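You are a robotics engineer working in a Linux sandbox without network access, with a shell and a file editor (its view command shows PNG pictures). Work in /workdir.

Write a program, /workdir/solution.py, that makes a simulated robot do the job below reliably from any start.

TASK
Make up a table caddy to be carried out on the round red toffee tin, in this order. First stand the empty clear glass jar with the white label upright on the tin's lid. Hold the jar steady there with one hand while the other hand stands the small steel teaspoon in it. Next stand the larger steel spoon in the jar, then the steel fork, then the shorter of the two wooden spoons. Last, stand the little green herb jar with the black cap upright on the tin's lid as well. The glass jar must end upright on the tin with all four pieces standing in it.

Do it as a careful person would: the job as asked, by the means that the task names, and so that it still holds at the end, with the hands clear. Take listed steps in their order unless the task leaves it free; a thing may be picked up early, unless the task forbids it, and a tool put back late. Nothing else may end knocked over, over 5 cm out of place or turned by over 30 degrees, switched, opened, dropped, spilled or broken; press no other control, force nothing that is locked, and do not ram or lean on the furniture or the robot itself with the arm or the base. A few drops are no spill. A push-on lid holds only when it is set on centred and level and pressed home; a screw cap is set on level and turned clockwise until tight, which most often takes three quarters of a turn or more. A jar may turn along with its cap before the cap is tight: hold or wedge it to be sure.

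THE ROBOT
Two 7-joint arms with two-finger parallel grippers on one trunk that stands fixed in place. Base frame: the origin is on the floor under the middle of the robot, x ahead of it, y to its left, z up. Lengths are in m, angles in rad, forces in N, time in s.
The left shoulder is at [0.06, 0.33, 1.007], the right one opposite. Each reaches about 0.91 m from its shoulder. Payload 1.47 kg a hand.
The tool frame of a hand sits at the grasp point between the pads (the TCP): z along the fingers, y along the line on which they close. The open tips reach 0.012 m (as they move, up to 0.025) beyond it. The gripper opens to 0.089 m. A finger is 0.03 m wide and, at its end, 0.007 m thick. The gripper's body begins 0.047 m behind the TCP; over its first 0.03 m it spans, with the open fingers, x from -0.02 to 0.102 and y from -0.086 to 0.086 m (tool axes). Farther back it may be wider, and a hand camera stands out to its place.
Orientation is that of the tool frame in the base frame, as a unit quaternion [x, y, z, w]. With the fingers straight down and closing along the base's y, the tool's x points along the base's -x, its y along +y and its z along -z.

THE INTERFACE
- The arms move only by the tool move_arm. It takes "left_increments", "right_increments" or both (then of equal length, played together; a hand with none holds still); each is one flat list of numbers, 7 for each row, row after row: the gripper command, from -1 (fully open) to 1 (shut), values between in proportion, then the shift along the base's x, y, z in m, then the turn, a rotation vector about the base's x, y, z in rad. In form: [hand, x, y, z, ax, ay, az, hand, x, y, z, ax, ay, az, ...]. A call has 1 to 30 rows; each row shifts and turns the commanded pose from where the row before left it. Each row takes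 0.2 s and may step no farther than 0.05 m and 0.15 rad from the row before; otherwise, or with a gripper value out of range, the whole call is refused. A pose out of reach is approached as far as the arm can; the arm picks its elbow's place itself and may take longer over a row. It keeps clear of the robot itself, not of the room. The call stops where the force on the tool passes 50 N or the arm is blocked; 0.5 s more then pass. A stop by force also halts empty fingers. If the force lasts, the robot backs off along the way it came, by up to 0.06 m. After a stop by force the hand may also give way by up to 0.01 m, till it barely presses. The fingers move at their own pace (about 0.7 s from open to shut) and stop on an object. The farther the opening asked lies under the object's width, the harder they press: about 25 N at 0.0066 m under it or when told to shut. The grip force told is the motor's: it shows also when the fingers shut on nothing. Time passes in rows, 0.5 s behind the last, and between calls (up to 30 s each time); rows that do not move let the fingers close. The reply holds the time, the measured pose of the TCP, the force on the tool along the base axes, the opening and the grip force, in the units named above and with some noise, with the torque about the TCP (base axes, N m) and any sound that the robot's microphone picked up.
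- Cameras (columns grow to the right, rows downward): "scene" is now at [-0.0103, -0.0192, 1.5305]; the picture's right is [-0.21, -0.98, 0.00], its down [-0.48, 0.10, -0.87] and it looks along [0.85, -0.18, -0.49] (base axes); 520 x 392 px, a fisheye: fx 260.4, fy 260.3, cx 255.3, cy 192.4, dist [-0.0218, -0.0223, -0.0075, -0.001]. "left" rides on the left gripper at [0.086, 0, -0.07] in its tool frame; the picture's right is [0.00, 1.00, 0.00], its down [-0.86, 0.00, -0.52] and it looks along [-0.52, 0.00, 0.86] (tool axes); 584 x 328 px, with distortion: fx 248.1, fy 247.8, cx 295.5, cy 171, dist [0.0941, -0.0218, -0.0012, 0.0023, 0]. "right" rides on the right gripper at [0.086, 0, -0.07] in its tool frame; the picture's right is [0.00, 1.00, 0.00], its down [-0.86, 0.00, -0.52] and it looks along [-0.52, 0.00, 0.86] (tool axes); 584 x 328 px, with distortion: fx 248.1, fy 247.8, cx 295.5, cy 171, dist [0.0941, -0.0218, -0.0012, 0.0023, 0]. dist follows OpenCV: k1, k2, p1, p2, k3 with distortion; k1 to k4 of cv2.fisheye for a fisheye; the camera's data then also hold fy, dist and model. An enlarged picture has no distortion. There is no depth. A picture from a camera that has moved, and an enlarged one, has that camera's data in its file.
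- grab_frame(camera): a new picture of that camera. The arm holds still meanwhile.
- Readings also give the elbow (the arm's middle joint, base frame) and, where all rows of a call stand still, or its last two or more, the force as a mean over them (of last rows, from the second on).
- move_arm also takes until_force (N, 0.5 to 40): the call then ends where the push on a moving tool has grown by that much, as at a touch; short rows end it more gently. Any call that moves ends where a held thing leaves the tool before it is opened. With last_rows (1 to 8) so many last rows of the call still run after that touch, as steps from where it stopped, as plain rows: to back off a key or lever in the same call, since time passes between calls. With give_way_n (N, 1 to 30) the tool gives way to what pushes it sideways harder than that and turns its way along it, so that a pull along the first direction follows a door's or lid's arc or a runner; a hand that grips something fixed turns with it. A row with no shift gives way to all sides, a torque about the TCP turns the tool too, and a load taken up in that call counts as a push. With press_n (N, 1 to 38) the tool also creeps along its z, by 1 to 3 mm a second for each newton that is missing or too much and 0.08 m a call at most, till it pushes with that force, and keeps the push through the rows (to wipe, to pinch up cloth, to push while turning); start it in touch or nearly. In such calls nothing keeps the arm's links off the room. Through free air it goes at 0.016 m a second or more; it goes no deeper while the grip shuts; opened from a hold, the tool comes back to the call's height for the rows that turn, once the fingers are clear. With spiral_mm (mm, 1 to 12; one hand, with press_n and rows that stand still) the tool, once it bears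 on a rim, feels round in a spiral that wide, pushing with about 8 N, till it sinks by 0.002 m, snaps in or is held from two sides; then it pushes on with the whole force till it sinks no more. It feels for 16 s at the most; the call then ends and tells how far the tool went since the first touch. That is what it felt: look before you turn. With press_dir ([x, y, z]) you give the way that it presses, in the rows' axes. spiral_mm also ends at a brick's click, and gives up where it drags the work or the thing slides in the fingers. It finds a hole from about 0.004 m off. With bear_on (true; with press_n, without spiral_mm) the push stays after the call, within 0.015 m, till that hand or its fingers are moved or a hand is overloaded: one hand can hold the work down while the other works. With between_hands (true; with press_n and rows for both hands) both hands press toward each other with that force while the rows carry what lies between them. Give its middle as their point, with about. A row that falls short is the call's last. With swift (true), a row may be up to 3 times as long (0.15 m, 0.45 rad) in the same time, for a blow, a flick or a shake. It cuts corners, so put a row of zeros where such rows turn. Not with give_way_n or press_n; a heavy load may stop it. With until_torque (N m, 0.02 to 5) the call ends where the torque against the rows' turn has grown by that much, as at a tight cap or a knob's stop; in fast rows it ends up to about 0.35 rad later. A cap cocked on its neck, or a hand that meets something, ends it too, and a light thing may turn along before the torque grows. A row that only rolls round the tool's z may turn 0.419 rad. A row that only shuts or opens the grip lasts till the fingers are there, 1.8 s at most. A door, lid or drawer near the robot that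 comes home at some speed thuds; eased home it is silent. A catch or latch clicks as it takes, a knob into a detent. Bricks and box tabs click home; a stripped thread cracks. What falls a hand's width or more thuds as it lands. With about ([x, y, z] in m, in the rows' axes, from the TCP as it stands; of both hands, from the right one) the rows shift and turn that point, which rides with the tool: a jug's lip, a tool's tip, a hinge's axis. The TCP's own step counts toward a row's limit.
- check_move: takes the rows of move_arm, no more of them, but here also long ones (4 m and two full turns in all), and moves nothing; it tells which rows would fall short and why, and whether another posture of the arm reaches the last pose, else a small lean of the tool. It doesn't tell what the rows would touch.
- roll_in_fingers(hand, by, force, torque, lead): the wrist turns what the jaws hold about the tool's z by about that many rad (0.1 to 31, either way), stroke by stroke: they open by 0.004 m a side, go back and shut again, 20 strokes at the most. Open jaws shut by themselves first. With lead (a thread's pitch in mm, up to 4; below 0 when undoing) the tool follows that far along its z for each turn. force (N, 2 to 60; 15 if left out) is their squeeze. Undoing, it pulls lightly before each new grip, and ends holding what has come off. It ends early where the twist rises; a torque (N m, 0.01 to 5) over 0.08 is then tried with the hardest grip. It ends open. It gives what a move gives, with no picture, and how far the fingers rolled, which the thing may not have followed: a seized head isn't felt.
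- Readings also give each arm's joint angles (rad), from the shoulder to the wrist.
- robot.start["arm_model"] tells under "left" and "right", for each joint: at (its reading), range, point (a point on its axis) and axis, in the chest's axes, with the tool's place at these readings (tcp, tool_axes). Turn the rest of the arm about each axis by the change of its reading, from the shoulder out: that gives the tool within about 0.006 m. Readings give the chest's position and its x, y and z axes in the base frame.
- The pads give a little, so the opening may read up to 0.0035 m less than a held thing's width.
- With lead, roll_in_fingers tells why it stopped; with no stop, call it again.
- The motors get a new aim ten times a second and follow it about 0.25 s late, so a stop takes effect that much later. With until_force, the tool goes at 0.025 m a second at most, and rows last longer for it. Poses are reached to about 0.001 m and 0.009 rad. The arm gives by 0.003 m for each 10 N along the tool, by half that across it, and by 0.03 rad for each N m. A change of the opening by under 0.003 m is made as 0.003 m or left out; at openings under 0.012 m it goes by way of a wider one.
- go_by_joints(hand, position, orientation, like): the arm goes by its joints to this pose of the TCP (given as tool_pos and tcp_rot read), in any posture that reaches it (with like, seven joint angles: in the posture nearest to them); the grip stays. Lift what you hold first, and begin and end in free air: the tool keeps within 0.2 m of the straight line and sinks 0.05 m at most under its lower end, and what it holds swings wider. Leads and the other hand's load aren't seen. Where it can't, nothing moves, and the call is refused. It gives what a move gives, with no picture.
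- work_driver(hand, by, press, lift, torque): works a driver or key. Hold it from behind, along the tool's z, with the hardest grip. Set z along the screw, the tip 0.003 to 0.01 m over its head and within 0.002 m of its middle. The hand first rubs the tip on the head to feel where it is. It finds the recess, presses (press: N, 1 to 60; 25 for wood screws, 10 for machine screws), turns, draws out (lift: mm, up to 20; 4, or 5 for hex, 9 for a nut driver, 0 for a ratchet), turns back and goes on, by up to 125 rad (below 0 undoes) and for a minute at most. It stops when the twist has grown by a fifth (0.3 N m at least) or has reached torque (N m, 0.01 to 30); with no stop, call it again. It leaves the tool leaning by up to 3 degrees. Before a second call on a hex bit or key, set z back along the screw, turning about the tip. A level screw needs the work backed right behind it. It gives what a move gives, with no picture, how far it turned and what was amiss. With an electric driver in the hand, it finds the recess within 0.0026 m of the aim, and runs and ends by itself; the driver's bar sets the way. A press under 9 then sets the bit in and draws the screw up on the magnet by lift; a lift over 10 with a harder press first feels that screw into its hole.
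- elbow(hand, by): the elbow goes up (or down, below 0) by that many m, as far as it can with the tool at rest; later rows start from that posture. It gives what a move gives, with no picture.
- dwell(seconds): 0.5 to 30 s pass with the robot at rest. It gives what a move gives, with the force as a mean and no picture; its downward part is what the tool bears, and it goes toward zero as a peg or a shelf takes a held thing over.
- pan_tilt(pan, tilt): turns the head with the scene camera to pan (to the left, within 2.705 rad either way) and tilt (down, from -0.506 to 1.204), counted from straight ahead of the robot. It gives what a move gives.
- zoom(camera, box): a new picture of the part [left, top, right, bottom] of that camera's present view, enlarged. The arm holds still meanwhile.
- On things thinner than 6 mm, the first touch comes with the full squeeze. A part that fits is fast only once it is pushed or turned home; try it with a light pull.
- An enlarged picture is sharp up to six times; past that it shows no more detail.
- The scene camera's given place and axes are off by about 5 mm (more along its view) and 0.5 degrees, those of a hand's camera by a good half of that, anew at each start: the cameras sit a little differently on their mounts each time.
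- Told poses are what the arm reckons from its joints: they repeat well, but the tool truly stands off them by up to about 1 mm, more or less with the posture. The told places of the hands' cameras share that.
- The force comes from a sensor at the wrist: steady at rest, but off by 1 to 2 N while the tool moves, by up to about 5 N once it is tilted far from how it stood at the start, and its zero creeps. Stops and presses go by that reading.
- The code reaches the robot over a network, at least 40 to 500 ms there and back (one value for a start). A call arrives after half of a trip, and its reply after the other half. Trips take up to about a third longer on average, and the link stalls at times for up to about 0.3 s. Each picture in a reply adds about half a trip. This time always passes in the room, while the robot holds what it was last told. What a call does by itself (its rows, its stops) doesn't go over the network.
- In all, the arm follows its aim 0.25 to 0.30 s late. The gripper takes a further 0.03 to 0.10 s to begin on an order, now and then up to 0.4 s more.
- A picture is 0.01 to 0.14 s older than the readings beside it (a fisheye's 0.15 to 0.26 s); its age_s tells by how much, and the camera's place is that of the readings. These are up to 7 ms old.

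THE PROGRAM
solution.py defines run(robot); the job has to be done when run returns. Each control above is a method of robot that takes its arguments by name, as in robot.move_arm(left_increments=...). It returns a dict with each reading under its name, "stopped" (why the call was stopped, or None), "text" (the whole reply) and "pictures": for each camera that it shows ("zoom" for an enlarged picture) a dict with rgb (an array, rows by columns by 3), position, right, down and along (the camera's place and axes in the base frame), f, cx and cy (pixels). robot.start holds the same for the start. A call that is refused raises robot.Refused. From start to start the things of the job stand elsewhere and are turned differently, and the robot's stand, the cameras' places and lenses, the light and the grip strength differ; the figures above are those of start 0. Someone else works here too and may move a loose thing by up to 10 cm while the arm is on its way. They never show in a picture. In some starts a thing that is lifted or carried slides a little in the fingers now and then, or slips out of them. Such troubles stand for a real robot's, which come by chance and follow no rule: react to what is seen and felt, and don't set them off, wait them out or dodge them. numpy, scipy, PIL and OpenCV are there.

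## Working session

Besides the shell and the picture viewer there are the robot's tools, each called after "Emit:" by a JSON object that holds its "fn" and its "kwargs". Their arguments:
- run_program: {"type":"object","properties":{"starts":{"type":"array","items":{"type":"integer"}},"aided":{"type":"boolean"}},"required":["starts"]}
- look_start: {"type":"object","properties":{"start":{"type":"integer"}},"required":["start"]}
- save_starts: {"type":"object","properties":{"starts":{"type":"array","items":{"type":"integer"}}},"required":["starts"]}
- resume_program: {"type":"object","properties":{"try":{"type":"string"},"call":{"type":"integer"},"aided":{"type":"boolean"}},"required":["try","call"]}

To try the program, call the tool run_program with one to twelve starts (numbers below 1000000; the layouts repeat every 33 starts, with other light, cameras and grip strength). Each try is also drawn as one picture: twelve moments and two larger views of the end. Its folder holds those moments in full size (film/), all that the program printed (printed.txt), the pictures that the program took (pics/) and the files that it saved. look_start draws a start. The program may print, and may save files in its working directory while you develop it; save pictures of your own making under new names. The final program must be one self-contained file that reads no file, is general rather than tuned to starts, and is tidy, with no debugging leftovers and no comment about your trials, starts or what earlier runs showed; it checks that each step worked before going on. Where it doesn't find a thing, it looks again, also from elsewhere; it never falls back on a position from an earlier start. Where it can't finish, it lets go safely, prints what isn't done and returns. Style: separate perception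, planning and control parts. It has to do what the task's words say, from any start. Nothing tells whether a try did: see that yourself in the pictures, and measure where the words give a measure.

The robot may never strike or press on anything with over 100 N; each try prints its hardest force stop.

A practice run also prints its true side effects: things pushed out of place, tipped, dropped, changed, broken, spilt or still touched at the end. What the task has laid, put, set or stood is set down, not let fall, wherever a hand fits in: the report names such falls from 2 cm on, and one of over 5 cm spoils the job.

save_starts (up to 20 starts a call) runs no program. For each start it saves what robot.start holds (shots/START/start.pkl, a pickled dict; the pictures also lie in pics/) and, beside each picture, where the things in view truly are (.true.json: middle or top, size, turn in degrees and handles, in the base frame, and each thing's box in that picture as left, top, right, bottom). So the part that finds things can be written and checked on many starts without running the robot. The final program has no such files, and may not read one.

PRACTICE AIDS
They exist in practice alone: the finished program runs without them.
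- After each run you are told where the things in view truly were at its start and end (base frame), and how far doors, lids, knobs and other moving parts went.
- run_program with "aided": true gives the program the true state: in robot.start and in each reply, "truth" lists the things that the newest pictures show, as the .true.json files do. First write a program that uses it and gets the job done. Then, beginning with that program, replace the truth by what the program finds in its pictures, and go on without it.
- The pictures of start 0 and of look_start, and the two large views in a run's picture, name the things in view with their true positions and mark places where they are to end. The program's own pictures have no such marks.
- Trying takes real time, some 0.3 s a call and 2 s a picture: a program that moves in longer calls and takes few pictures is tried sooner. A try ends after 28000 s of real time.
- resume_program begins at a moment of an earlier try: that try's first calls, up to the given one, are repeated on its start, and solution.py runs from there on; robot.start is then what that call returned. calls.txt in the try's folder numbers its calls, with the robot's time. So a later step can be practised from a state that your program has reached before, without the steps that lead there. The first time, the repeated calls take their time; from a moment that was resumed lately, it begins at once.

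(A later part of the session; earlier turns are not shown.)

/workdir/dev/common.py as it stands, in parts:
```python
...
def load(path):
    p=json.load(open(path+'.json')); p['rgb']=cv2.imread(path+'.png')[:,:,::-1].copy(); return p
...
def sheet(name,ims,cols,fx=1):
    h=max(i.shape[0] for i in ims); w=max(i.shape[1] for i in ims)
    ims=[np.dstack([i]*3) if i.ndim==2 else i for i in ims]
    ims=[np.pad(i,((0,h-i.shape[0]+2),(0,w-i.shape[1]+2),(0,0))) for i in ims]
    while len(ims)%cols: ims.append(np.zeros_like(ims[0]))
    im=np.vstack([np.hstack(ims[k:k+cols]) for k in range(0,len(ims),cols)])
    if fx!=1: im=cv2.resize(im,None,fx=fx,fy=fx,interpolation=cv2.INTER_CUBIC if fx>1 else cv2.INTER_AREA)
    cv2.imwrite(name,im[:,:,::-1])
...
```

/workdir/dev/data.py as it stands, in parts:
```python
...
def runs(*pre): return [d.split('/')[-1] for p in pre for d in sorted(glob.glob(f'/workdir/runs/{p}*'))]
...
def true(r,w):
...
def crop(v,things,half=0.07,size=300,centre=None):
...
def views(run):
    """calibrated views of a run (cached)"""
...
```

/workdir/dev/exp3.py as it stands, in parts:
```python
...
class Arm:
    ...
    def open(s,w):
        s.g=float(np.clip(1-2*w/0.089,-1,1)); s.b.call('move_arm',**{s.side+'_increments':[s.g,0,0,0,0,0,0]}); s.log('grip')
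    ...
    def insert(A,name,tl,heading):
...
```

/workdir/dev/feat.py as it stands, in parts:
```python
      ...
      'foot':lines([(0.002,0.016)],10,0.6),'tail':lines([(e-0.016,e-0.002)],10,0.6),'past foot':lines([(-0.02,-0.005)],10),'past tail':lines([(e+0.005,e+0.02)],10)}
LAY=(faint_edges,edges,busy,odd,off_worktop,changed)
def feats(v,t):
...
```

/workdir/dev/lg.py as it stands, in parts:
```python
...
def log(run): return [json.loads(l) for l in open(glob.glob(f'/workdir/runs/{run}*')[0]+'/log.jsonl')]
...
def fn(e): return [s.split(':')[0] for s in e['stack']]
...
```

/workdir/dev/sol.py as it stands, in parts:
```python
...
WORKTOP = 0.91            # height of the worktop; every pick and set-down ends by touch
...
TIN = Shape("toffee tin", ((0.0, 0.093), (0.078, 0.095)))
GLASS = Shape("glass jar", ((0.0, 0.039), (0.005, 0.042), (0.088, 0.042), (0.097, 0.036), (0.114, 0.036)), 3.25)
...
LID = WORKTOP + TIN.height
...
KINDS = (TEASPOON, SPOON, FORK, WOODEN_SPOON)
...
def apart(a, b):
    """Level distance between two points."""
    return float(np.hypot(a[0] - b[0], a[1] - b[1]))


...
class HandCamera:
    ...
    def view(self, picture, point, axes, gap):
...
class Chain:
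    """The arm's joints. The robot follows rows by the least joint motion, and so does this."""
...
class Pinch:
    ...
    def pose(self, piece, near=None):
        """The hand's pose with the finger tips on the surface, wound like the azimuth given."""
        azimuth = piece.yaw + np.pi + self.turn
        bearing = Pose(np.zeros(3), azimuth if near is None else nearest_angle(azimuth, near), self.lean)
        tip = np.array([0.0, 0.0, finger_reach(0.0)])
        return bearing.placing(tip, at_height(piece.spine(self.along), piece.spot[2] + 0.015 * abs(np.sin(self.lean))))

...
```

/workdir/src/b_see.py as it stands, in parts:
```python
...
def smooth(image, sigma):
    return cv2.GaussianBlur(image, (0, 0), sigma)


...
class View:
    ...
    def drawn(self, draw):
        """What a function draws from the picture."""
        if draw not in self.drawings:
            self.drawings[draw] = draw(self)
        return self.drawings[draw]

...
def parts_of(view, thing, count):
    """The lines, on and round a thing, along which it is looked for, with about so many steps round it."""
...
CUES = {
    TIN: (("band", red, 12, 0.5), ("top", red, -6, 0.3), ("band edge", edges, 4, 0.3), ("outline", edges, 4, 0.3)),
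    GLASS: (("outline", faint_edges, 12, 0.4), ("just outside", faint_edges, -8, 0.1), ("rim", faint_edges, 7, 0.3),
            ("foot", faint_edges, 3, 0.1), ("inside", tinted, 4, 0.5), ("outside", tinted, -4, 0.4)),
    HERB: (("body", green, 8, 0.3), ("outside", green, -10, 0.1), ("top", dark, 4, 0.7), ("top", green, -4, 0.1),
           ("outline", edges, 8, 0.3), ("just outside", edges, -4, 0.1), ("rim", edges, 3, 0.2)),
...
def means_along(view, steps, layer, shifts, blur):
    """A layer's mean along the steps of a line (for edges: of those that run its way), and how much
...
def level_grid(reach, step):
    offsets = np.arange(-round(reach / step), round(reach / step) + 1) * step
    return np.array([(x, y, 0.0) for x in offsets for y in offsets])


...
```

View /tmp/s.png

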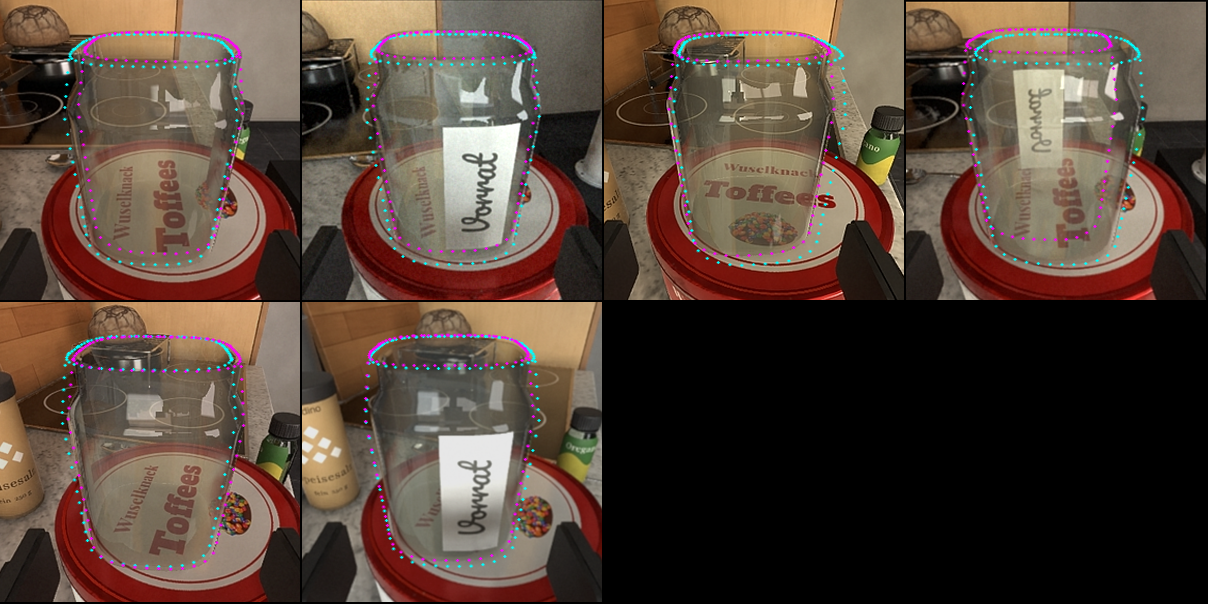

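```bash
cd /workdir/dev; cat > moves.py <<'E'
"""things whose true place changed between two sightings, on the worktop or the lid"""
import sys
from lg import *
from data import runs
for run in runs(*sys.argv[1:]):
    try: L=log(run)
    except Exception: continue
    T={}; out=[]
    for e in L:
        for t in e.get('truth',[]):
            if 'centre' not in t or t['name'] not in('tin of toffees','glass jar','spice jar','teaspoon','spoon','fork','short wooden spoon','salt canister'): continue
            c=np.array(t['centre']); z=t['foot_top_z'][0]; p=T.get(t['name'])
            rest=abs(z-0.91)<0.003 or (abs(z-0.988)<0.002 and t['name'] in('glass jar','spice jar'))
            if p and rest and p[2] and abs(p[3]-z)<0.004 and np.linalg.norm(c-p[0])>0.005: out.append('%s%s %d-%d (%.0f,%.0f) %s'%(t['name'][:6],'^' if z>0.95 else '',p[1],e['n'],*(1e3*(c-p[0])[:2]),[f for f in fn(e) if f in('survey','find','check_tin','correction','hover_over','steady_glass','measure_held_piece')][:1]))
            T[t['name']]=(c,e['n'],rest,z)
    print(run,len(L),'; '.join(out))
E
python3 moves.py 0
```

```text
007_start11 270 
007_start13 151 spoon 73-74 (26,89) []; glass ^ 130-131 (6,-12) []
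007_start19 84 salt c 17-18 (10,-2) []
007_start4 273 short  254-255 (1,-3) []
008_start11 105 
009_start11 12 
010_start11 70 
010_start19 178 teaspo 66-67 (-9,-1) []; glass ^ 115-116 (11,9) []; glass ^ 134-135 (3,5) []; glass ^ 152-153 (5,-11) []
010_start3 138 glass ^ 76-77 (4,5) []; glass ^ 112-113 (5,-7) []
011_start36 28 
011_start38 27 tin of 19-20 (23,19) []; tin of 20-21 (13,10) []; tin of 21-22 (19,15) []
011_start41 26 
011_start43 26 
011_start45 26 
011_start48 26 
011_start50 26 
011_start53 26 
011_start56 26 
011_start59 27 
011_start62 26 
011_start65 27 
012_start3 214 teaspo 68-69 (73,-18) []
013_start3 12 teaspo 1-2 (73,-18) []
014_start13 193 
014_start70 253 glass ^ 33-34 (0,-16) []; glass ^ 47-48 (-4,13) []; glass ^ 49-50 (5,-13) []; glass ^ 53-54 (-5,-14) []; glass ^ 72-73 (-1,-18) []; glass ^ 93-94 (-1,-9) []; short  204-205 (62,-2) []
015_start11 349 salt c 47-48 (5,2) []; fork 189-190 (-3,16) []; fork 206-207 (-8,67) []; fork 207-208 (9,0) []; short  227-228 (3,0) ['measure_held_piece']; short  228-229 (13,0) []; glass ^ 247-248 (14,-50) ['measure_held_piece']
015_start13 244 glass ^ 156-157 (9,8) []; glass ^ 206-207 (6,-14) []
015_start19 194 
015_start72 174 
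```

```bash
cd /workdir/dev; cat > lidset.py <<'E'
from data import *
from replay import tx
def lid_cases(run):
    """head scans (first box) with the reference from before the glass stood on the lid"""
    ref=None; box=None
    for r,v in views(run):
        if r['cam']!='scene': continue
        box=box or r['box']
        if r['box']!=box: continue
        g=true(r,GLASS)
        on=g is not None and g.spot[2]==LID and not g.fallen
        if g is not None and g.spot[2]==WORKTOP and not g.fallen and ref is None: ref=v
        if g is not None and g.spot[2]==WORKTOP and apart(true(r,TIN).spot,getattr(ref,'tin',true(r,TIN)).spot)>0.005: ref=v
        if ref is v: v.tin=true(r,TIN)
        if ref is None: continue
        v.earlier=ref; yield r,v,g if on else None
if __name__=='__main__':
    ims=[]
    for run in runs('012','014','015'):
        C=[c for c in lid_cases(run) if c[2] is not None]
        print(run,len(C))
        for r,v,g in C[-1:]:
            ims.append(crop(v,[g],0.13,200)); w=copy(v); w.rgb=np.dstack([(v.drawn(changed)*255).astype(np.uint8)]*3); ims.append(crop(w,[g],0.13,200))
    sheet('/tmp/s.png',ims,6)
E
python3 lidset.py
```

```text
012_start3 11
014_start13 0
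014_start70 11
015_start11 23
015_start13 12
015_start19 7
015_start72 11
```

View /tmp/s.png

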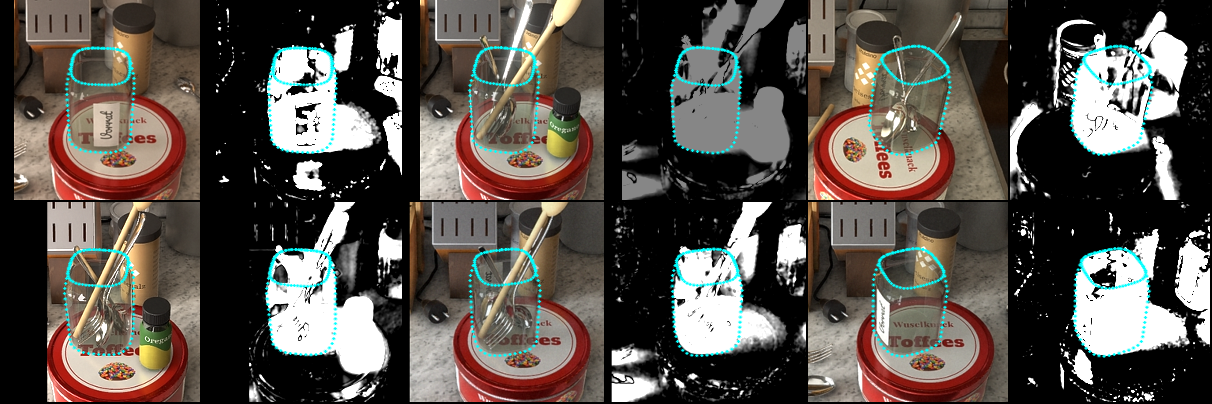

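```bash
cd /workdir/dev; cat > lidfit.py <<'E'
from lidset import *
from scipy.optimize import minimize
def difference(view):
    now, then = (np.log(smooth(each.rgb.astype(np.float32), 0.8) + 25) for each in (view, view.earlier))
    change = now - then
    return change - np.median(change[::4, ::4], axis=(0, 1))
def tens(img):
    across, down = (cv2.Scharr(img, -1, *order) / 32 for order in ((1, 0), (0, 1)))
    parts = down ** 2 - across ** 2, -2 * across * down, down ** 2 + across ** 2
    return smooth(np.dstack([part.mean(2) for part in parts]), 0.8)
def new_edges(view):
    t=tens(view.drawn(difference)); return t[...,:2]/(t[...,2:]+0.025**2)
def new_edges2(view):
    t=tens(view.drawn(difference)); return t[...,:2]/(t[...,2:]+0.05**2)
F=[(p,l) for p in('outline','just outside','rim','foot') for l in(faint_edges,new_edges,new_edges2)]+[(p,changed) for p in('inside','just outside','outside','body')]+[(p,tinted) for p in('inside','outside')]
if __name__=='__main__':
    S=level_grid(0.04,0.002); X=[]; tag=[]
    for run in runs('010','012','014','015'):
        try: C=[c for c in lid_cases(run)]
        except Exception as e: print(run,e); continue
        seen=set()
        for r,v,g in C:
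            if g is None or not('scan' in r['fn'] or 'survey' in r['fn']): continue
            key=(*np.round(g.spot,3),)+tuple(r['T'].get(k.name,{}).get('foot_top_z',[0])[0]>0.95 for k in KINDS)
            if key in seen: continue
            seen.add(key); P=parts_of(v,g,120)
            X.append(np.array([means_along(v,P[p],l,S,0.001)[0] for p,l in F]).T); tag.append((run,r['n']))
    X=np.array(X); d=np.linalg.norm(S,axis=1); pos=d<0.0035; neg=d>0.007; print(X.shape)
    pickle.dump((X,tag),open('/tmp/lid.pkl','wb'))
E
python3 lidfit.py; cat > /tmp/b.py <<'E'
import sys; sys.path.insert(0,'/workdir/dev')
from lidfit import *
from scipy.special import logsumexp
X,tag=pickle.load(open('/tmp/lid.pkl','rb')); S=level_grid(0.04,0.002); d=np.linalg.norm(S,axis=1); pos=d<0.0045; neg=d>0.009
names=[(p,l.__name__) for p,l in F]
def ev(w,txt):
    s=X@w; e=d[s.argmax(1)]*1e3; m=s[:,pos].max(1)-s[:,neg].max(1)
    print(txt,'err',np.round(np.percentile(e,[50,90,100]),1),'margin',np.round(np.sort(m)[:6],1),'true',np.round(np.percentile(s[:,pos].max(1),[0,50,100]),1)); return m
def fit(use):
    idx=[names.index(u) for u in use]
    def loss(w):
        s=X[:,:,idx]@w; return (logsumexp(s[:,pos|neg],1)-logsumexp(s[:,pos],1)).sum()+0.02*w@w
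    w=np.zeros(len(F)); w[idx]=minimize(loss,np.zeros(len(idx))).x; print([(n,round(x,1)) for n,x in zip(names,w) if x]); return w
w=np.zeros(len(F))
for p,l,wt,lv in CUES[GLASS]: w[names.index((p,l.__name__))]=wt
ev(w,'old'); ev(fit(names),'all')
m=ev(fit([n for n in names if n[1] in('new_edges','changed')]),'new')
ev(fit([n for n in names if n[1] in('changed','faint_edges','tinted')]),'changed+old')
print([(tag[i]) for i in np.argsort(m)[:4]])
print([(n,np.round(np.percentile(X[:,len(S)//2,i],[0,50]),2).tolist()) for i,n in enumerate(names) if n[1] in('new_edges','changed')])
E
python3 /tmp/b.py
```

```text
(45, 1681, 18)
old err [ 2.   2.8 44. ] margin [-0.3  0.7  0.9  1.1  1.1  1.2] true [ 4.5  7.1 11.5]
[(('outline', 'faint_edges'), np.float64(3.5)), (('outline', 'new_edges'), np.float64(5.4)), (('outline', 'new_edges2'), np.float64(3.5)), (('just outside', 'faint_edges'), np.float64(-1.1)), (('just outside', 'new_edges'), np.float64(0.5)), (('just outside', 'new_edges2'), np.float64(-0.1)), (('rim', 'faint_edges'), np.float64(2.9)), (('rim', 'new_edges'), np.float64(3.0)), (('rim', 'new_edges2'), np.float64(1.7)), (('foot', 'faint_edges'), np.float64(3.7)), (('foot', 'new_edges'), np.float64(4.6)), (('foot', 'new_edges2'), np.float64(3.0)), (('inside', 'changed'), np.float64(4.3)), (('just outside', 'changed'), np.float64(-3.4)), (('outside', 'changed'), np.float64(-2.3)), (('body', 'changed'), np.float64(1.4)), (('inside', 'tinted'), np.float64(1.2)), (('outside', 'tinted'), np.float64(-0.7))]
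all err [2.  2.5 2.8] margin [2.9 3.6 3.7 3.8 3.8 4. ] true [10.1 15.1 20.6]
[(('outline', 'new_edges'), np.float64(8.8)), (('just outside', 'new_edges'), np.float64(0.7)), (('rim', 'new_edges'), np.float64(4.8)), (('foot', 'new_edges'), np.float64(7.6)), (('inside', 'changed'), np.float64(6.3)), (('just outside', 'changed'), np.float64(-4.6)), (('outside', 'changed'), np.float64(-3.2)), (('body', 'changed'), np.float64(1.6))]
new err [2.  2.8 2.8] margin [2.8 2.8 2.9 3.3 3.3 3.3] true [ 9.  13.8 17.4]
[(('outline', 'faint_edges'), np.float64(7.1)), (('just outside', 'faint_edges'), np.float64(-2.2)), (('rim', 'faint_edges'), np.float64(5.0)), (('foot', 'faint_edges'), np.float64(7.6)), (('inside', 'changed'), np.float64(9.2)), (('just outside', 'changed'), np.float64(-5.7)), (('outside', 'changed'), np.float64(-3.8)), (('body', 'changed'), np.float64(1.7)), (('inside', 'tinted'), np.float64(3.2)), (('outside', 'tinted'), np.float64(-1.1))]
changed+old err [2.  2.8 2.8] margin [2.5 2.6 2.7 2.9 2.9 2.9] true [10.4 15.4 19.1]
[('010_start19', 158), ('015_start11', 255), ('014_start70', 233), ('015_start13', 211)]
[(('outline', 'new_edges'), [0.3, 0.43]), (('just outside', 'new_edges'), [0.04, 0.14]), (('rim', 'new_edges'), [0.01, 0.24]), (('foot', 'new_edges'), [0.23, 0.44]), (('inside', 'changed'), [0.79, 0.85]), (('just outside', 'changed'), [0.09, 0.19]), (('outside', 'changed'), [0.09, 0.14]), (('body', 'changed'), [0.76, 0.94])]
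```

```bash
cd /workdir/dev; python3 lg.py 015_start11 240 253 "glass jar" "short wooden spoon" | cut -c1-210; echo; python3 lg.py 015_start13 152 158 "glass jar" | cut -c1-200;  python3 lg.py 015_start13 202 232 "glass jar" "spice jar"| cut -c1-200
```

```text
240 move_a go<hover_ove t645 L(0.425 0.243 1.115|  82  0) g29.7 F[0, 0, 0]
241 move_a go<creep t650 L(0.426 0.242 1.023|  82 -0) g29.7 F[0, 0, 0]
242 zoom zoom<hand_view [glass [0.524, -0.082, 1.045] 108] [short [0.406, 0.15, 0.916] -8]
243 move_a feel<pick_up_p t655 L(0.420 0.243 0.935|  84 -0) g29.7 F[0, 0, 1] STOP stopped in row 6 (left hand)
244 move_a set_openi<take t657 L(0.420 0.243 0.935|  84  0) g9.2 F[-1, 0, 0]
245 move_a go<pick_up_p t660 L(0.419 0.244 1.115|  84 -0) g9.2 F[0, 0, 0]
246 move_a go<measure_h t667 L(0.496 -0.004 1.309|-104 79) g9.2 F[0, -1, 0]
247 zoom zoom<close_up [glass [0.524, -0.082, 1.045] 108] [short [0.496, -0.006, 1.213] 164]
248 move_a go<measure_h t670 L(0.534 -0.108 1.309| -62 78) g9.2 F[-1, 0, 1]
249 zoom zoom<close_up [glass [0.538, -0.132, 1.045] 113] [short [0.535, -0.109, 1.212] -153]
250 move_a go<lower_int t672 L(0.535 -0.119 1.332| -62 72) g9.2 F[-1, 0, 0]
251 move_a feel<lower_int t678 L(0.528 -0.104 1.204| -62 73) g9.2 F[-1, 0, 1] STOP stopped in row 9 (left hand)
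252 move_a set_openi<let_go t680 L(0.528 -0.104 1.204| -62 73) g26.9 F[-1, 0, 1]

152 move_a go<measure_h t348 L(0.471 0.136 1.278|-104 77) g11.6 F[1, 0, 1]
153 zoom zoom<close_up [glass [0.496, 0.048, 1.045] -2]
154 move_a go<measure_h t350 L(0.504 0.029 1.278| -62 77) g11.6 F[1, -1, 0]
155 zoom zoom<close_up [glass [0.496, 0.048, 1.045] -2]
156 move_a go<lower_int t352 L(0.499 0.028 1.267| -62 80) g11.6 F[1, 0, 0]
157 move_a feel<lower_int t358 L(0.493 0.041 1.131| -62 80) g11.6 F[1, 0, 1] STOP stopped in row 9 (left hand)
202 move_a go<measure_h t454 L(0.481 0.137 1.304|-104 73) g9.2 F[1, 0, 0]
203 zoom zoom<close_up [glass [0.504, 0.056, 1.045] -3] [spice [0.387, -0.116, 0.959] -63]
204 move_a go<measure_h t456 L(0.517 0.031 1.302| -62 73) g9.2 F[0, 0, 0]
205 zoom zoom<close_up [glass [0.504, 0.056, 1.045] -3] [spice [0.387, -0.116, 0.959] -63]
206 move_a go<lower_int t458 L(0.519 0.035 1.288| -62 74) g9.2 F[1, 0, 1]
207 move_a feel<lower_int t464 L(0.512 0.048 1.164| -62 75) g9.2 F[1, 0, 1] STOP stopped in row 8 (left hand)
208 move_a set_openi<let_go t465 L(0.513 0.048 1.165| -62 75) g26.8 F[1, 0, 1]
209 move_a park<clear_han t466 L(0.488 0.092 1.183| -62 75) g26.8 F[1, 0, 1]
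210 move_a park<clear_han t470 L(0.329 0.420 1.150|  -0 17) g26.8 F[0, 0, 0]
211 zoom zoom<close_up [glass [0.51, 0.042, 1.045] -6] [spice [0.387, -0.116, 0.959] -63]
212 zoom zoom<close_up [glass [0.51, 0.042, 1.045] -6] [spice [0.387, -0.116, 0.959] -63]
213 zoom zoom<close_up [glass [0.51, 0.042, 1.045] -6] [spice [0.387, -0.116, 0.959] -63]
214 move_a go<go_over t476 R(0.469 0.056 1.246|  -0 31) g88.8 F[1, 0, -1]
215 zoom zoom<hand_view [glass [0.51, 0.042, 1.045] -6] [spice [0.387, -0.116, 0.959] -63]
216 move_a set_openi<stand_jar t480 R(0.468 0.056 1.246|  -0 31) g66.8 F[1, 0, 0]
217 move_a go<stand_jar t482 R(0.382 -0.121 1.116|  40 72) g66.8 F[0, 1, 0]
218 move_a go<stand_jar t483 R(0.383 -0.120 1.038|  40 72) g66.8 F[0, 1, 0]
219 zoom zoom<hand_view [glass [0.51, 0.042, 1.045] -6] [spice [0.387, -0.116, 0.959] -63]
220 move_a go<creep t485 R(0.381 -0.122 1.021|  40 72) g66.8 F[0, 1, 0]
221 move_a park<clear_han t486 R(0.381 -0.122 1.021|  40 72) g66.8 F[0, 1, 0]
222 move_a park<clear_han t487 R(0.381 -0.122 1.021|  40 72) g66.8 F[0, 1, 0]
223 go_by_ park<clear_han t490 R(0.330 -0.420 1.150|   0 17) g66.8 F[0, 0, 0]
224 zoom zoom<close_up [glass [0.51, 0.042, 1.045] -6] [spice [0.387, -0.116, 0.959] -63]
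225 zoom zoom<close_up [glass [0.51, 0.042, 1.045] -6] [spice [0.387, -0.116, 0.959] -63]
226 zoom zoom<close_up [glass [0.51, 0.042, 1.045] -6] [spice [0.387, -0.116, 0.959] -63]
227 move_a go<stand_jar t497 R(0.385 -0.121 1.115|  60 72) g66.8 F[0, 1, 0]
228 move_a go<stand_jar t499 R(0.384 -0.122 1.037|  60 72) g66.8 F[-1, 1, 0]
229 zoom zoom<hand_view [glass [0.51, 0.042, 1.045] -6] [spice [0.387, -0.116, 0.959] -63]
230 move_a go<creep t503 R(0.383 -0.124 0.956|  60 72) g66.8 F[-1, 2, 0]
231 move_a set_openi<take t504 R(0.383 -0.124 0.956|  60 72) g38.8 F[-1, 2, 0]
```

```bash
cd /workdir/dev; cat > /tmp/a.py <<'E'
import sys; sys.path.insert(0,'/workdir/dev')
from data import *
L=log('015_start13')
for n in (216,217,218,220,221,222,227,228,230): print(n,np.round(L[n]['right_joint angles'],2),np.round(L[n]['right_elbow'],3),L[n].get('stopped'))
print(L[0]['arm_model']['right']['range']); print(np.round(L[0]['arm_model']['right']['point'],3).tolist())
C={s:Chain(L[0],s) for s in('left','right')}
def pivots(c,q):
    turned, shift, P = np.eye(3), np.zeros(3), []
    turns = Rotation.from_rotvec(c.axes * (q - c.zero)[:, None]).as_matrix()
    for pivot, turn in zip(c.pivots, turns):
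        P.append(turned @ pivot + shift); shift = shift + turned @ (pivot - turn @ pivot); turned = turned @ turn
    return np.array(P)
for n in (218,220,230): print(n,np.round(pivots(C['right'],np.array(L[n]['right_joint angles'])),3).tolist())
rows=[]
for run in runs('007','010','012','014','015'):
    for e in log(run):
        if e['call']=='move_arm':
            for s in C:
                if s+'_increments' in e['args']:
                    q=np.array(e[s+'_joint angles']); P=pivots(C[s],q); rows.append((np.linalg.norm(P[5]-P[1]),q[3],run,e['n'],s,np.round(P[5],2).tolist(),pose(e,s)[:32]))
for r in sorted(rows)[:12]: print('%.3f %.2f'%r[:2],*r[2:])
E
python3 /tmp/a.py
```

```text
216 [ 0.08  0.19  1.02  1.26 -0.63  1.5   1.02] [ 0.138 -0.279  1.29 ] None
217 [ 0.77 -1.   -0.22  3.04  0.06 -0.17 -0.26] [-0.088 -0.49   1.209] None
218 [ 1.02 -0.78 -0.46  3.16  0.14 -0.56 -0.43] [-0.011 -0.489  1.248] None
220 [ 1.38 -0.84 -0.66  3.16  0.48 -0.73 -0.77] [ 0.055 -0.522  1.234] None
221 [ 1.38 -0.83 -0.66  3.16  0.48 -0.73 -0.77] [ 0.055 -0.522  1.235] None
222 [ 1.38 -0.83 -0.66  3.16  0.48 -0.73 -0.77] [ 0.055 -0.522  1.235] None
227 [ 1.08 -1.14 -0.61  2.91  0.36  0.12 -0.95] [-0.031 -0.562  1.169] None
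228 [ 1.21 -1.16 -0.87  3.06  0.32 -0.1  -1.13] [ 0.008 -0.583  1.155] None
230 [ 1.42 -1.22 -1.34  3.12  0.19 -0.34 -1.42] [ 0.071 -0.606  1.118] None
[[-3.05433, 3.05433], [-2.02458, 2.05949], [-3.05433, 3.05433], [-0.05236, 3.15905], [-3.05433, 3.05433], [-1.65806, 3.10669], [-3.05433, 3.05433]]
[[0.06, -0.33, 0.0], [0.06, -0.33, 0.0], [-0.008, -0.256, 0.275], [0.027, -0.29, 0.293], [0.224, -0.474, 0.519], [0.224, -0.474, 0.519], [0.279, -0.526, 0.422]]
218 [[0.06, -0.33, 1.007], [0.06, -0.33, 1.007], [-0.049, -0.505, 1.215], [-0.011, -0.489, 1.248], [0.167, -0.261, 1.049], [0.167, -0.261, 1.049], [0.274, -0.212, 1.084]]
220 [[0.06, -0.33, 1.007], [0.06, -0.33, 1.007], [0.018, -0.543, 1.203], [0.055, -0.522, 1.234], [0.154, -0.243, 1.045], [0.154, -0.243, 1.045], [0.272, -0.214, 1.067]]
230 [[0.06, -0.33, 1.007], [0.06, -0.33, 1.007], [0.02, -0.602, 1.107], [0.071, -0.606, 1.118], [0.199, -0.294, 1.02], [0.199, -0.294, 1.02], [0.312, -0.248, 1.002]]
0.133 3.16 015_start13 220 right [0.15, -0.24, 1.05] R(0.381 -0.122 1.021|  40 72) g6
0.133 3.16 015_start13 218 right [0.17, -0.26, 1.05] R(0.383 -0.120 1.038|  40 72) g6
0.134 3.16 015_start13 221 right [0.15, -0.24, 1.05] R(0.381 -0.122 1.021|  40 72) g6
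0.134 3.16 015_start13 222 right [0.15, -0.24, 1.05] R(0.381 -0.122 1.021|  40 72) g6
0.144 3.12 015_start13 230 right [0.2, -0.29, 1.02] R(0.383 -0.124 0.956|  60 72) g6
0.145 3.12 015_start13 231 right [0.2, -0.29, 1.02] R(0.383 -0.124 0.956|  60 72) g3
0.163 3.06 010_start3 126 right [0.2, -0.31, 1.09] R(0.379 -0.183 0.957|  48 72) g6
0.163 3.06 010_start3 127 right [0.2, -0.31, 1.09] R(0.379 -0.183 0.957|  48 72) g3
0.164 3.06 015_start13 228 right [0.2, -0.3, 1.08] R(0.384 -0.122 1.037|  60 72) g6
0.169 3.04 010_start3 124 right [0.17, -0.3, 1.13] R(0.378 -0.183 1.039|  48 72) g6
0.171 3.04 015_start13 217 right [0.17, -0.27, 1.12] R(0.382 -0.121 1.116|  40 72) g6
0.172 3.03 010_start3 128 right [0.17, -0.3, 1.14] R(0.379 -0.182 1.058|  48 72) g3
```

```bash
cd /workdir/dev; cat > slips.py <<'E'
import sys
from lg import *
from data import runs
for run in runs(*sys.argv[1:]):
    try: L=log(run)
    except Exception: continue
    took={}; n=0; out=[]
    for i,e in enumerate(L):
        if e['call']!='move_arm': continue
        h='left' if 'left_increments' in e['args'] else 'right'; g=e[h+'_finger_gap']; f=fn(e)
        if 'take' in f and e[h+'_gripper_force']>10 and g>0.0015: took[h]=(e,g); n+=1
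        elif 'set_opening' in f: took.pop(h,None)
        elif h in took and (g<0.0015 or 'left the tool' in (e.get('stopped') or '')):
            t,g0=took.pop(h); out.append('   n%d g%.0f %s %s %s'%(e['n'],g0*1e3,[x for x in f if x in('pick_up_piece','measure_held_piece','lower_into_jar','stand_jar','put_back')][:1],pose(e,h)[:29],(e.get('stopped') or '')[:18]))
    if n: print(run,n,'grips'); [print(o) for o in out]
E
python3 slips.py 0; ls /workdir/runs | tr '\n' ' '
```

```text
010_start11 3 grips
   n48 g9 ['measure_held_piece'] R(0.586 -0.255 1.115|-180 -0) stopped in row 1 (
010_start19 10 grips
   n67 g9 ['pick_up_piece'] R(0.593 -0.199 1.019|-178 -0) stopped in row 5 (
010_start3 7 grips
012_start3 7 grips
   n98 g9 ['pick_up_piece'] R(0.591 -0.209 0.987|-179  0) stopped in row 4 (
014_start13 5 grips
014_start70 11 grips
015_start11 7 grips
   n190 g10 ['pick_up_piece'] L(0.519 0.194 1.042|  89  0)  stopped in row 7 (
   n228 g10 ['measure_held_piece'] L(0.495 0.002 1.269| -98 78)  stopped in row 30 
015_start13 7 grips
015_start19 8 grips
   n73 g8 ['pick_up_piece'] R(0.562 -0.201 1.028| 179  8) stopped in row 6 (
015_start72 1 grips
003_start2 004_start2 005_start2 006_start11 006_start13 006_start19 006_start28 006_start30 006_start7 007_start11 007_start13 007_start19 007_start4 008_start11 009_start11 010_start11 010_start19 010_start3 011_start36 011_start38 011_start41 011_start43 011_start45 011_start48 011_start50 011_start53 011_start56 011_start59 011_start62 011_start65 012_start3 013_start3 014_start13 014_start70 015_start11 015_start13 015_start19 015_start72 
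```

```bash
cd /workdir/dev; ls -la /tmp/feat.pkl; cat > /tmp/c.py <<'E'
import pickle,numpy as np,collections
O=pickle.load(open('/tmp/feat.pkl','rb'))
cases=collections.defaultdict(list)
for o in O: cases[o['case']].append(o)
print(len(cases),collections.Counter(c[2] for c in cases))
rows=[]
for c,L in cases.items():
    t=[o for o in L if o['true']][0]; f=max((o for o in L if not o['true']),key=lambda o:sum(v[1] for v in o['views']),default=None)
    if f: rows.append((sum(v[1] for v in t['views'])-sum(v[1] for v in f['views']),c,t,f))
for m,c,t,f in sorted(rows,key=lambda r:r[0])[:12]:
    print('%.1f'%m,c,t['tx'][-24:],[(v[0],round(v[1],1),round(float(v[2]['body','busy'][1]),1)) for v in t['views']],'F',f['tx'][-24:],[(round(v[1],1),round(float(v[2]['body','busy'][1]),1)) for v in f['views']])
E
python3 /tmp/c.py
```

```text
-rw-r--r-- 1 agent agent 8052485 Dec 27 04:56 /tmp/feat.pkl
65 Counter({'teaspoon': 41, 'spoon': 24})
-1.5 ('011_start38', 18, 'teaspoon') oon(0.530 -0.180 0.91|0) [('head', -4.5, 1.0), ('hand', 6.1, 1.0)] F on(0.569 0.001 0.91|100) [(0.7, 0.0), (0.7, 0.0), (1.7, 0.0)]
0.2 ('015_start11', 119, 'teaspoon') oon(0.596 -0.268 0.91|2) [('head', 3.6, 1.0), ('hand', 9.8, 1.0)] F n(0.683 -0.281 0.91|166) [(5.8, 1.0), (7.5, 1.0)]
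0.8 ('015_start11', 8, 'teaspoon') oon(0.530 -0.230 0.91|0) [('head', -0.5, 0.8), ('hand', 9.9, 0.9)] F n(0.592 -0.180 0.91|252) [(2.9, 0.1), (5.7, 0.4)]
1.7 ('015_start11', 16, 'teaspoon') oon(0.530 -0.230 0.91|0) [('head', -0.4, 0.8), ('hand', 10.1, 1.0)] F n(0.592 -0.181 0.91|251) [(3.1, 0.1), (5.0, 0.5)]
3.2 ('011_start59', 12, 'teaspoon') n(0.586 -0.191 0.91|148) [('head', 1.5, 0.5), ('hand', 4.0, 1.0)] F on(0.593 -0.010 0.91|68) [(0.7, 0.0), (0.6, 0.0), (0.9, 0.1)]
3.9 ('012_start3', 157, 'teaspoon') on(0.636 -0.179 0.91|27) [('head', 1.4, 1.0), ('hand', 6.5, 1.0)] F on(0.700 0.017 0.91|220) [(1.1, 0.0), (1.1, 0.0), (1.8, 0.0)]
5.0 ('011_start62', 17, 'teaspoon') n(0.455 -0.146 0.91|344) [('head', 3.4, 0.9), ('hand', 7.3, 1.0)] F on(0.453 -0.177 0.91|16) [(2.2, 1.0), (3.5, 1.0)]
5.1 ('011_start36', 19, 'teaspoon') n(0.528 -0.162 0.91|359) [('head', -0.7, 1.0), ('hand', 8.7, 1.0)] F on(0.569 0.015 0.91|293) [(1.0, 0.0), (0.9, 0.0), (1.0, 0.0)]
5.2 ('012_start3', 127, 'teaspoon') on(0.636 -0.179 0.91|27) [('head', 1.5, 1.0), ('hand', 7.4, 1.0)] F n(0.710 -0.004 0.91|279) [(1.0, 0.0), (0.9, 0.0), (1.8, 0.1)]
5.6 ('012_start3', 83, 'teaspoon') oon(0.638 -0.210 0.91|1) [('head', 2.6, 1.0), ('hand', 8.0, 1.0)] F on(0.803 -0.234 0.91|10) [(0.5, 1.0), (4.5, 0.4)]
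5.7 ('012_start3', 16, 'teaspoon') n(0.528 -0.162 0.91|359) [('head', 4.0, 1.0), ('hand', 8.4, 1.0)] F n(0.577 -0.109 0.91|274) [(2.5, 0.3), (4.3, 0.8)]
5.9 ('015_start19', 42, 'teaspoon') oon(0.580 -0.180 0.91|0) [('head', 3.9, 0.9), ('hand', 7.2, 1.0)] F n(0.464 -0.308 0.91|268) [(0.3, 1.0), (4.9, 0.4)]
```

```bash
cd /workdir/dev; cat > /tmp/c.py <<'E'
import pickle,numpy as np,collections
O=pickle.load(open('/tmp/feat.pkl','rb'))
for o in O:
    for v in o['views']:
        if v[0]=='head' and v[2]['body','busy'][1]>0.3:
            f=v[2]; r=lambda p: f[p,'changed'][0]/max(f[p,'changed'][1],1e-3)
            if (o['true'] and r('head')>0.25) or (not o['true'] and sum(w[1] for w in o['views'])>4.5): print(o['true'],o['case'][:2],o['tx'][-23:],'%.1f'%sum(w[1] for w in o['views']),'vis %.1f'%f['body','busy'][1],' '.join('%s %.2f'%(p,r(p)) for p in('handle','by the handle','head','by the head')))
E
python3 /tmp/c.py
```

```text
False ('011_start38', 23) on(0.438 0.063 0.91|71) 4.9 vis 0.9 handle 0.00 by the handle 0.00 head 0.00 by the head 0.00
False ('011_start38', 23) on(0.438 0.063 0.91|71) 4.9 vis 0.5 handle 0.00 by the handle 0.00 head 0.00 by the head 0.00
False ('011_start43', 22) n(0.519 0.110 0.91|176) 4.8 vis 0.8 handle 0.00 by the handle 0.00 head 0.00 by the head 0.00
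False ('011_start43', 22) n(0.519 0.110 0.91|176) 4.8 vis 0.8 handle 0.00 by the handle 0.00 head 0.00 by the head 0.00
False ('011_start43', 22) n(0.417 0.182 0.91|300) 5.9 vis 0.8 handle 0.00 by the handle 0.00 head 0.00 by the head 0.00
False ('011_start45', 22) n(0.511 0.140 0.91|144) 5.3 vis 0.6 handle 0.00 by the handle 0.00 head 0.00 by the head 0.00
False ('011_start48', 17) on(0.474 -0.230 0.91|7) 8.0 vis 0.3 handle 0.00 by the handle 0.00 head 0.00 by the head 0.00
False ('011_start48', 17) (0.572 -0.232 0.91|170) 5.4 vis 0.9 handle 0.00 by the handle 0.00 head 0.00 by the head 0.00
False ('011_start50', 22) on(0.367 0.120 0.91|53) 5.0 vis 0.7 handle 0.00 by the handle 0.00 head 0.00 by the head 0.00
False ('011_start56', 22) on(0.420 0.073 0.91|56) 6.5 vis 0.4 handle 0.00 by the handle 0.00 head 0.00 by the head 0.00
False ('011_start56', 22) on(0.420 0.073 0.91|56) 6.5 vis 0.6 handle 0.00 by the handle 0.00 head 0.00 by the head 0.00
False ('011_start62', 17) n(0.453 -0.177 0.91|16) 5.7 vis 1.0 handle 0.00 by the handle 0.00 head 0.00 by the head 0.00
False ('011_start62', 22) on(0.389 0.113 0.91|73) 4.5 vis 0.7 handle 0.00 by the handle 0.00 head 0.00 by the head 0.00
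False ('011_start65', 18) (0.457 -0.307 0.91|266) 5.5 vis 1.0 handle 0.00 by the handle 0.00 head 0.00 by the head 0.00
False ('011_start65', 23) n(0.530 0.130 0.91|110) 8.1 vis 0.3 handle 0.00 by the handle 0.00 head 0.00 by the head 0.00
False ('011_start65', 23) n(0.530 0.130 0.91|110) 8.1 vis 0.9 handle 0.00 by the handle 0.00 head 0.00 by the head 0.00
False ('011_start65', 23) n(0.517 0.128 0.91|101) 7.5 vis 0.3 handle 0.00 by the handle 0.00 head 0.00 by the head 0.00
False ('011_start65', 23) n(0.517 0.128 0.91|101) 7.5 vis 0.8 handle 0.00 by the handle 0.00 head 0.00 by the head 0.00
False ('011_start65', 23) n(0.541 0.137 0.91|124) 6.7 vis 0.3 handle 0.00 by the handle 0.00 head 0.00 by the head 0.00
False ('011_start65', 23) n(0.541 0.137 0.91|124) 6.7 vis 0.9 handle 0.00 by the handle 0.00 head 0.00 by the head 0.00
False ('012_start3', 19) on(0.420 0.069 0.91|60) 5.4 vis 0.4 handle 0.00 by the handle 0.00 head 0.02 by the head 0.00
False ('012_start3', 19) on(0.420 0.069 0.91|60) 5.4 vis 0.5 handle 0.00 by the handle 0.00 head 0.00 by the head 0.00
True ('012_start3', 56) on(0.565 -0.192 0.91|1) 17.0 vis 1.0 handle 0.93 by the handle 0.33 head 0.93 by the head 0.87
True ('012_start3', 83) on(0.638 -0.210 0.91|1) 10.6 vis 1.0 handle 0.93 by the handle 0.51 head 0.88 by the head 0.81
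False ('012_start3', 83) n(0.803 -0.234 0.91|10) 5.0 vis 1.0 handle 0.74 by the handle 0.62 head 1.00 by the head 0.93
True ('012_start3', 111) n(0.640 -0.206 0.91|13) 12.4 vis 1.0 handle 0.66 by the handle 0.56 head 0.82 by the head 0.79
True ('012_start3', 127) n(0.636 -0.179 0.91|27) 8.9 vis 1.0 handle 0.82 by the handle 0.42 head 0.77 by the head 0.56
True ('012_start3', 157) n(0.636 -0.179 0.91|27) 8.0 vis 1.0 handle 0.82 by the handle 0.41 head 0.77 by the head 0.56
False ('014_start13', 19) n(0.506 0.135 0.91|143) 7.7 vis 0.5 handle 0.00 by the handle 0.00 head 0.03 by the head 0.02
False ('014_start70', 19) on(0.418 0.073 0.91|55) 5.5 vis 0.4 handle 0.00 by the handle 0.00 head 0.09 by the head 0.00
False ('014_start70', 19) on(0.418 0.073 0.91|55) 5.5 vis 0.6 handle 0.00 by the handle 0.00 head 0.00 by the head 0.00
False ('015_start11', 16) (0.471 -0.287 0.91|180) 4.7 vis 0.4 handle 0.00 by the handle 0.00 head 0.00 by the head 0.00
False ('015_start11', 19) on(0.419 0.028 0.91|51) 8.0 vis 1.0 handle 0.00 by the handle 0.00 head 0.00 by the head 0.00
False ('015_start11', 19) on(0.419 0.028 0.91|51) 8.0 vis 0.7 handle 0.00 by the handle 0.00 head 0.00 by the head 0.00
True ('015_start11', 119) on(0.596 -0.268 0.91|2) 13.5 vis 1.0 handle 0.97 by the handle 0.28 head 0.96 by the head 0.49
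False ('015_start11', 119) (0.683 -0.281 0.91|166) 13.3 vis 1.0 handle 0.73 by the handle 0.31 head 0.85 by the head 0.47
False ('015_start11', 119) on(0.784 -0.289 0.91|6) 5.3 vis 1.0 handle 0.74 by the handle 0.63 head 1.00 by the head 0.63
False ('015_start11', 157) n(0.474 0.135 0.91|247) 5.2 vis 0.4 handle 0.00 by the handle 0.00 head 0.00 by the head 0.00
False ('015_start11', 157) n(0.474 0.135 0.91|247) 5.2 vis 0.8 handle 0.00 by the handle 0.00 head 0.00 by the head 0.00
False ('015_start13', 16) n(0.415 -0.225 0.91|84) 5.3 vis 1.0 handle 0.03 by the handle 0.01 head 0.00 by the head 0.00
False ('015_start13', 19) n(0.506 0.135 0.91|143) 7.2 vis 0.5 handle 0.00 by the handle 0.00 head 0.02 by the head 0.01
False ('015_start13', 41) (0.577 -0.078 0.91|276) 5.0 vis 0.4 handle 0.00 by the handle 0.00 head 0.00 by the head 0.08
True ('015_start13', 57) on(0.621 -0.112 0.91|1) 16.3 vis 1.0 handle 0.87 by the handle 0.45 head 0.87 by the head 0.56
True ('015_start13', 70) on(0.621 -0.112 0.91|1) 16.9 vis 1.0 handle 0.86 by the handle 0.46 head 0.87 by the head 0.56
False ('015_start19', 42) (0.464 -0.308 0.91|268) 5.2 vis 1.0 handle 0.00 by the handle 0.00 head 0.00 by the head 0.00
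True ('015_start19', 58) on(0.610 -0.200 0.91|0) 13.8 vis 0.9 handle 0.73 by the handle 0.50 head 0.90 by the head 0.87
False ('015_start19', 58) (0.465 -0.308 0.91|269) 6.0 vis 1.0 handle 0.02 by the handle 0.00 head 0.00 by the head 0.00
False ('015_start19', 58) n(0.469 -0.271 0.91|83) 5.9 vis 0.9 handle 0.00 by the handle 0.00 head 0.00 by the head 0.01
True ('015_start19', 85) (0.603 -0.205 0.91|352) 14.5 vis 0.9 handle 0.76 by the handle 0.41 head 0.88 by the head 0.60
False ('015_start19', 85) (0.465 -0.306 0.91|269) 5.9 vis 1.0 handle 0.01 by the handle 0.00 head 0.01 by the head 0.00
False ('015_start19', 85) n(0.469 -0.266 0.91|83) 4.6 vis 0.9 handle 0.01 by the handle 0.00 head 0.00 by the head 0.00
False ('015_start19', 119) n(0.571 0.109 0.91|175) 4.8 vis 0.8 handle 0.01 by the handle 0.00 head 0.02 by the head 0.00
False ('015_start19', 119) n(0.571 0.109 0.91|175) 4.8 vis 0.8 handle 0.00 by the handle 0.00 head 0.00 by the head 0.00
True ('015_start72', 57) on(0.568 -0.244 0.91|0) 16.2 vis 1.0 handle 0.69 by the handle 0.55 head 0.91 by the head 0.82
False ('015_start72', 57) n(0.419 -0.324 0.91|85) 4.6 vis 0.7 handle 0.00 by the handle 0.01 head 0.01 by the head 0.00
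True ('015_start72', 70) on(0.568 -0.244 0.91|0) 15.7 vis 1.0 handle 0.65 by the handle 0.55 head 0.92 by the head 0.83
```

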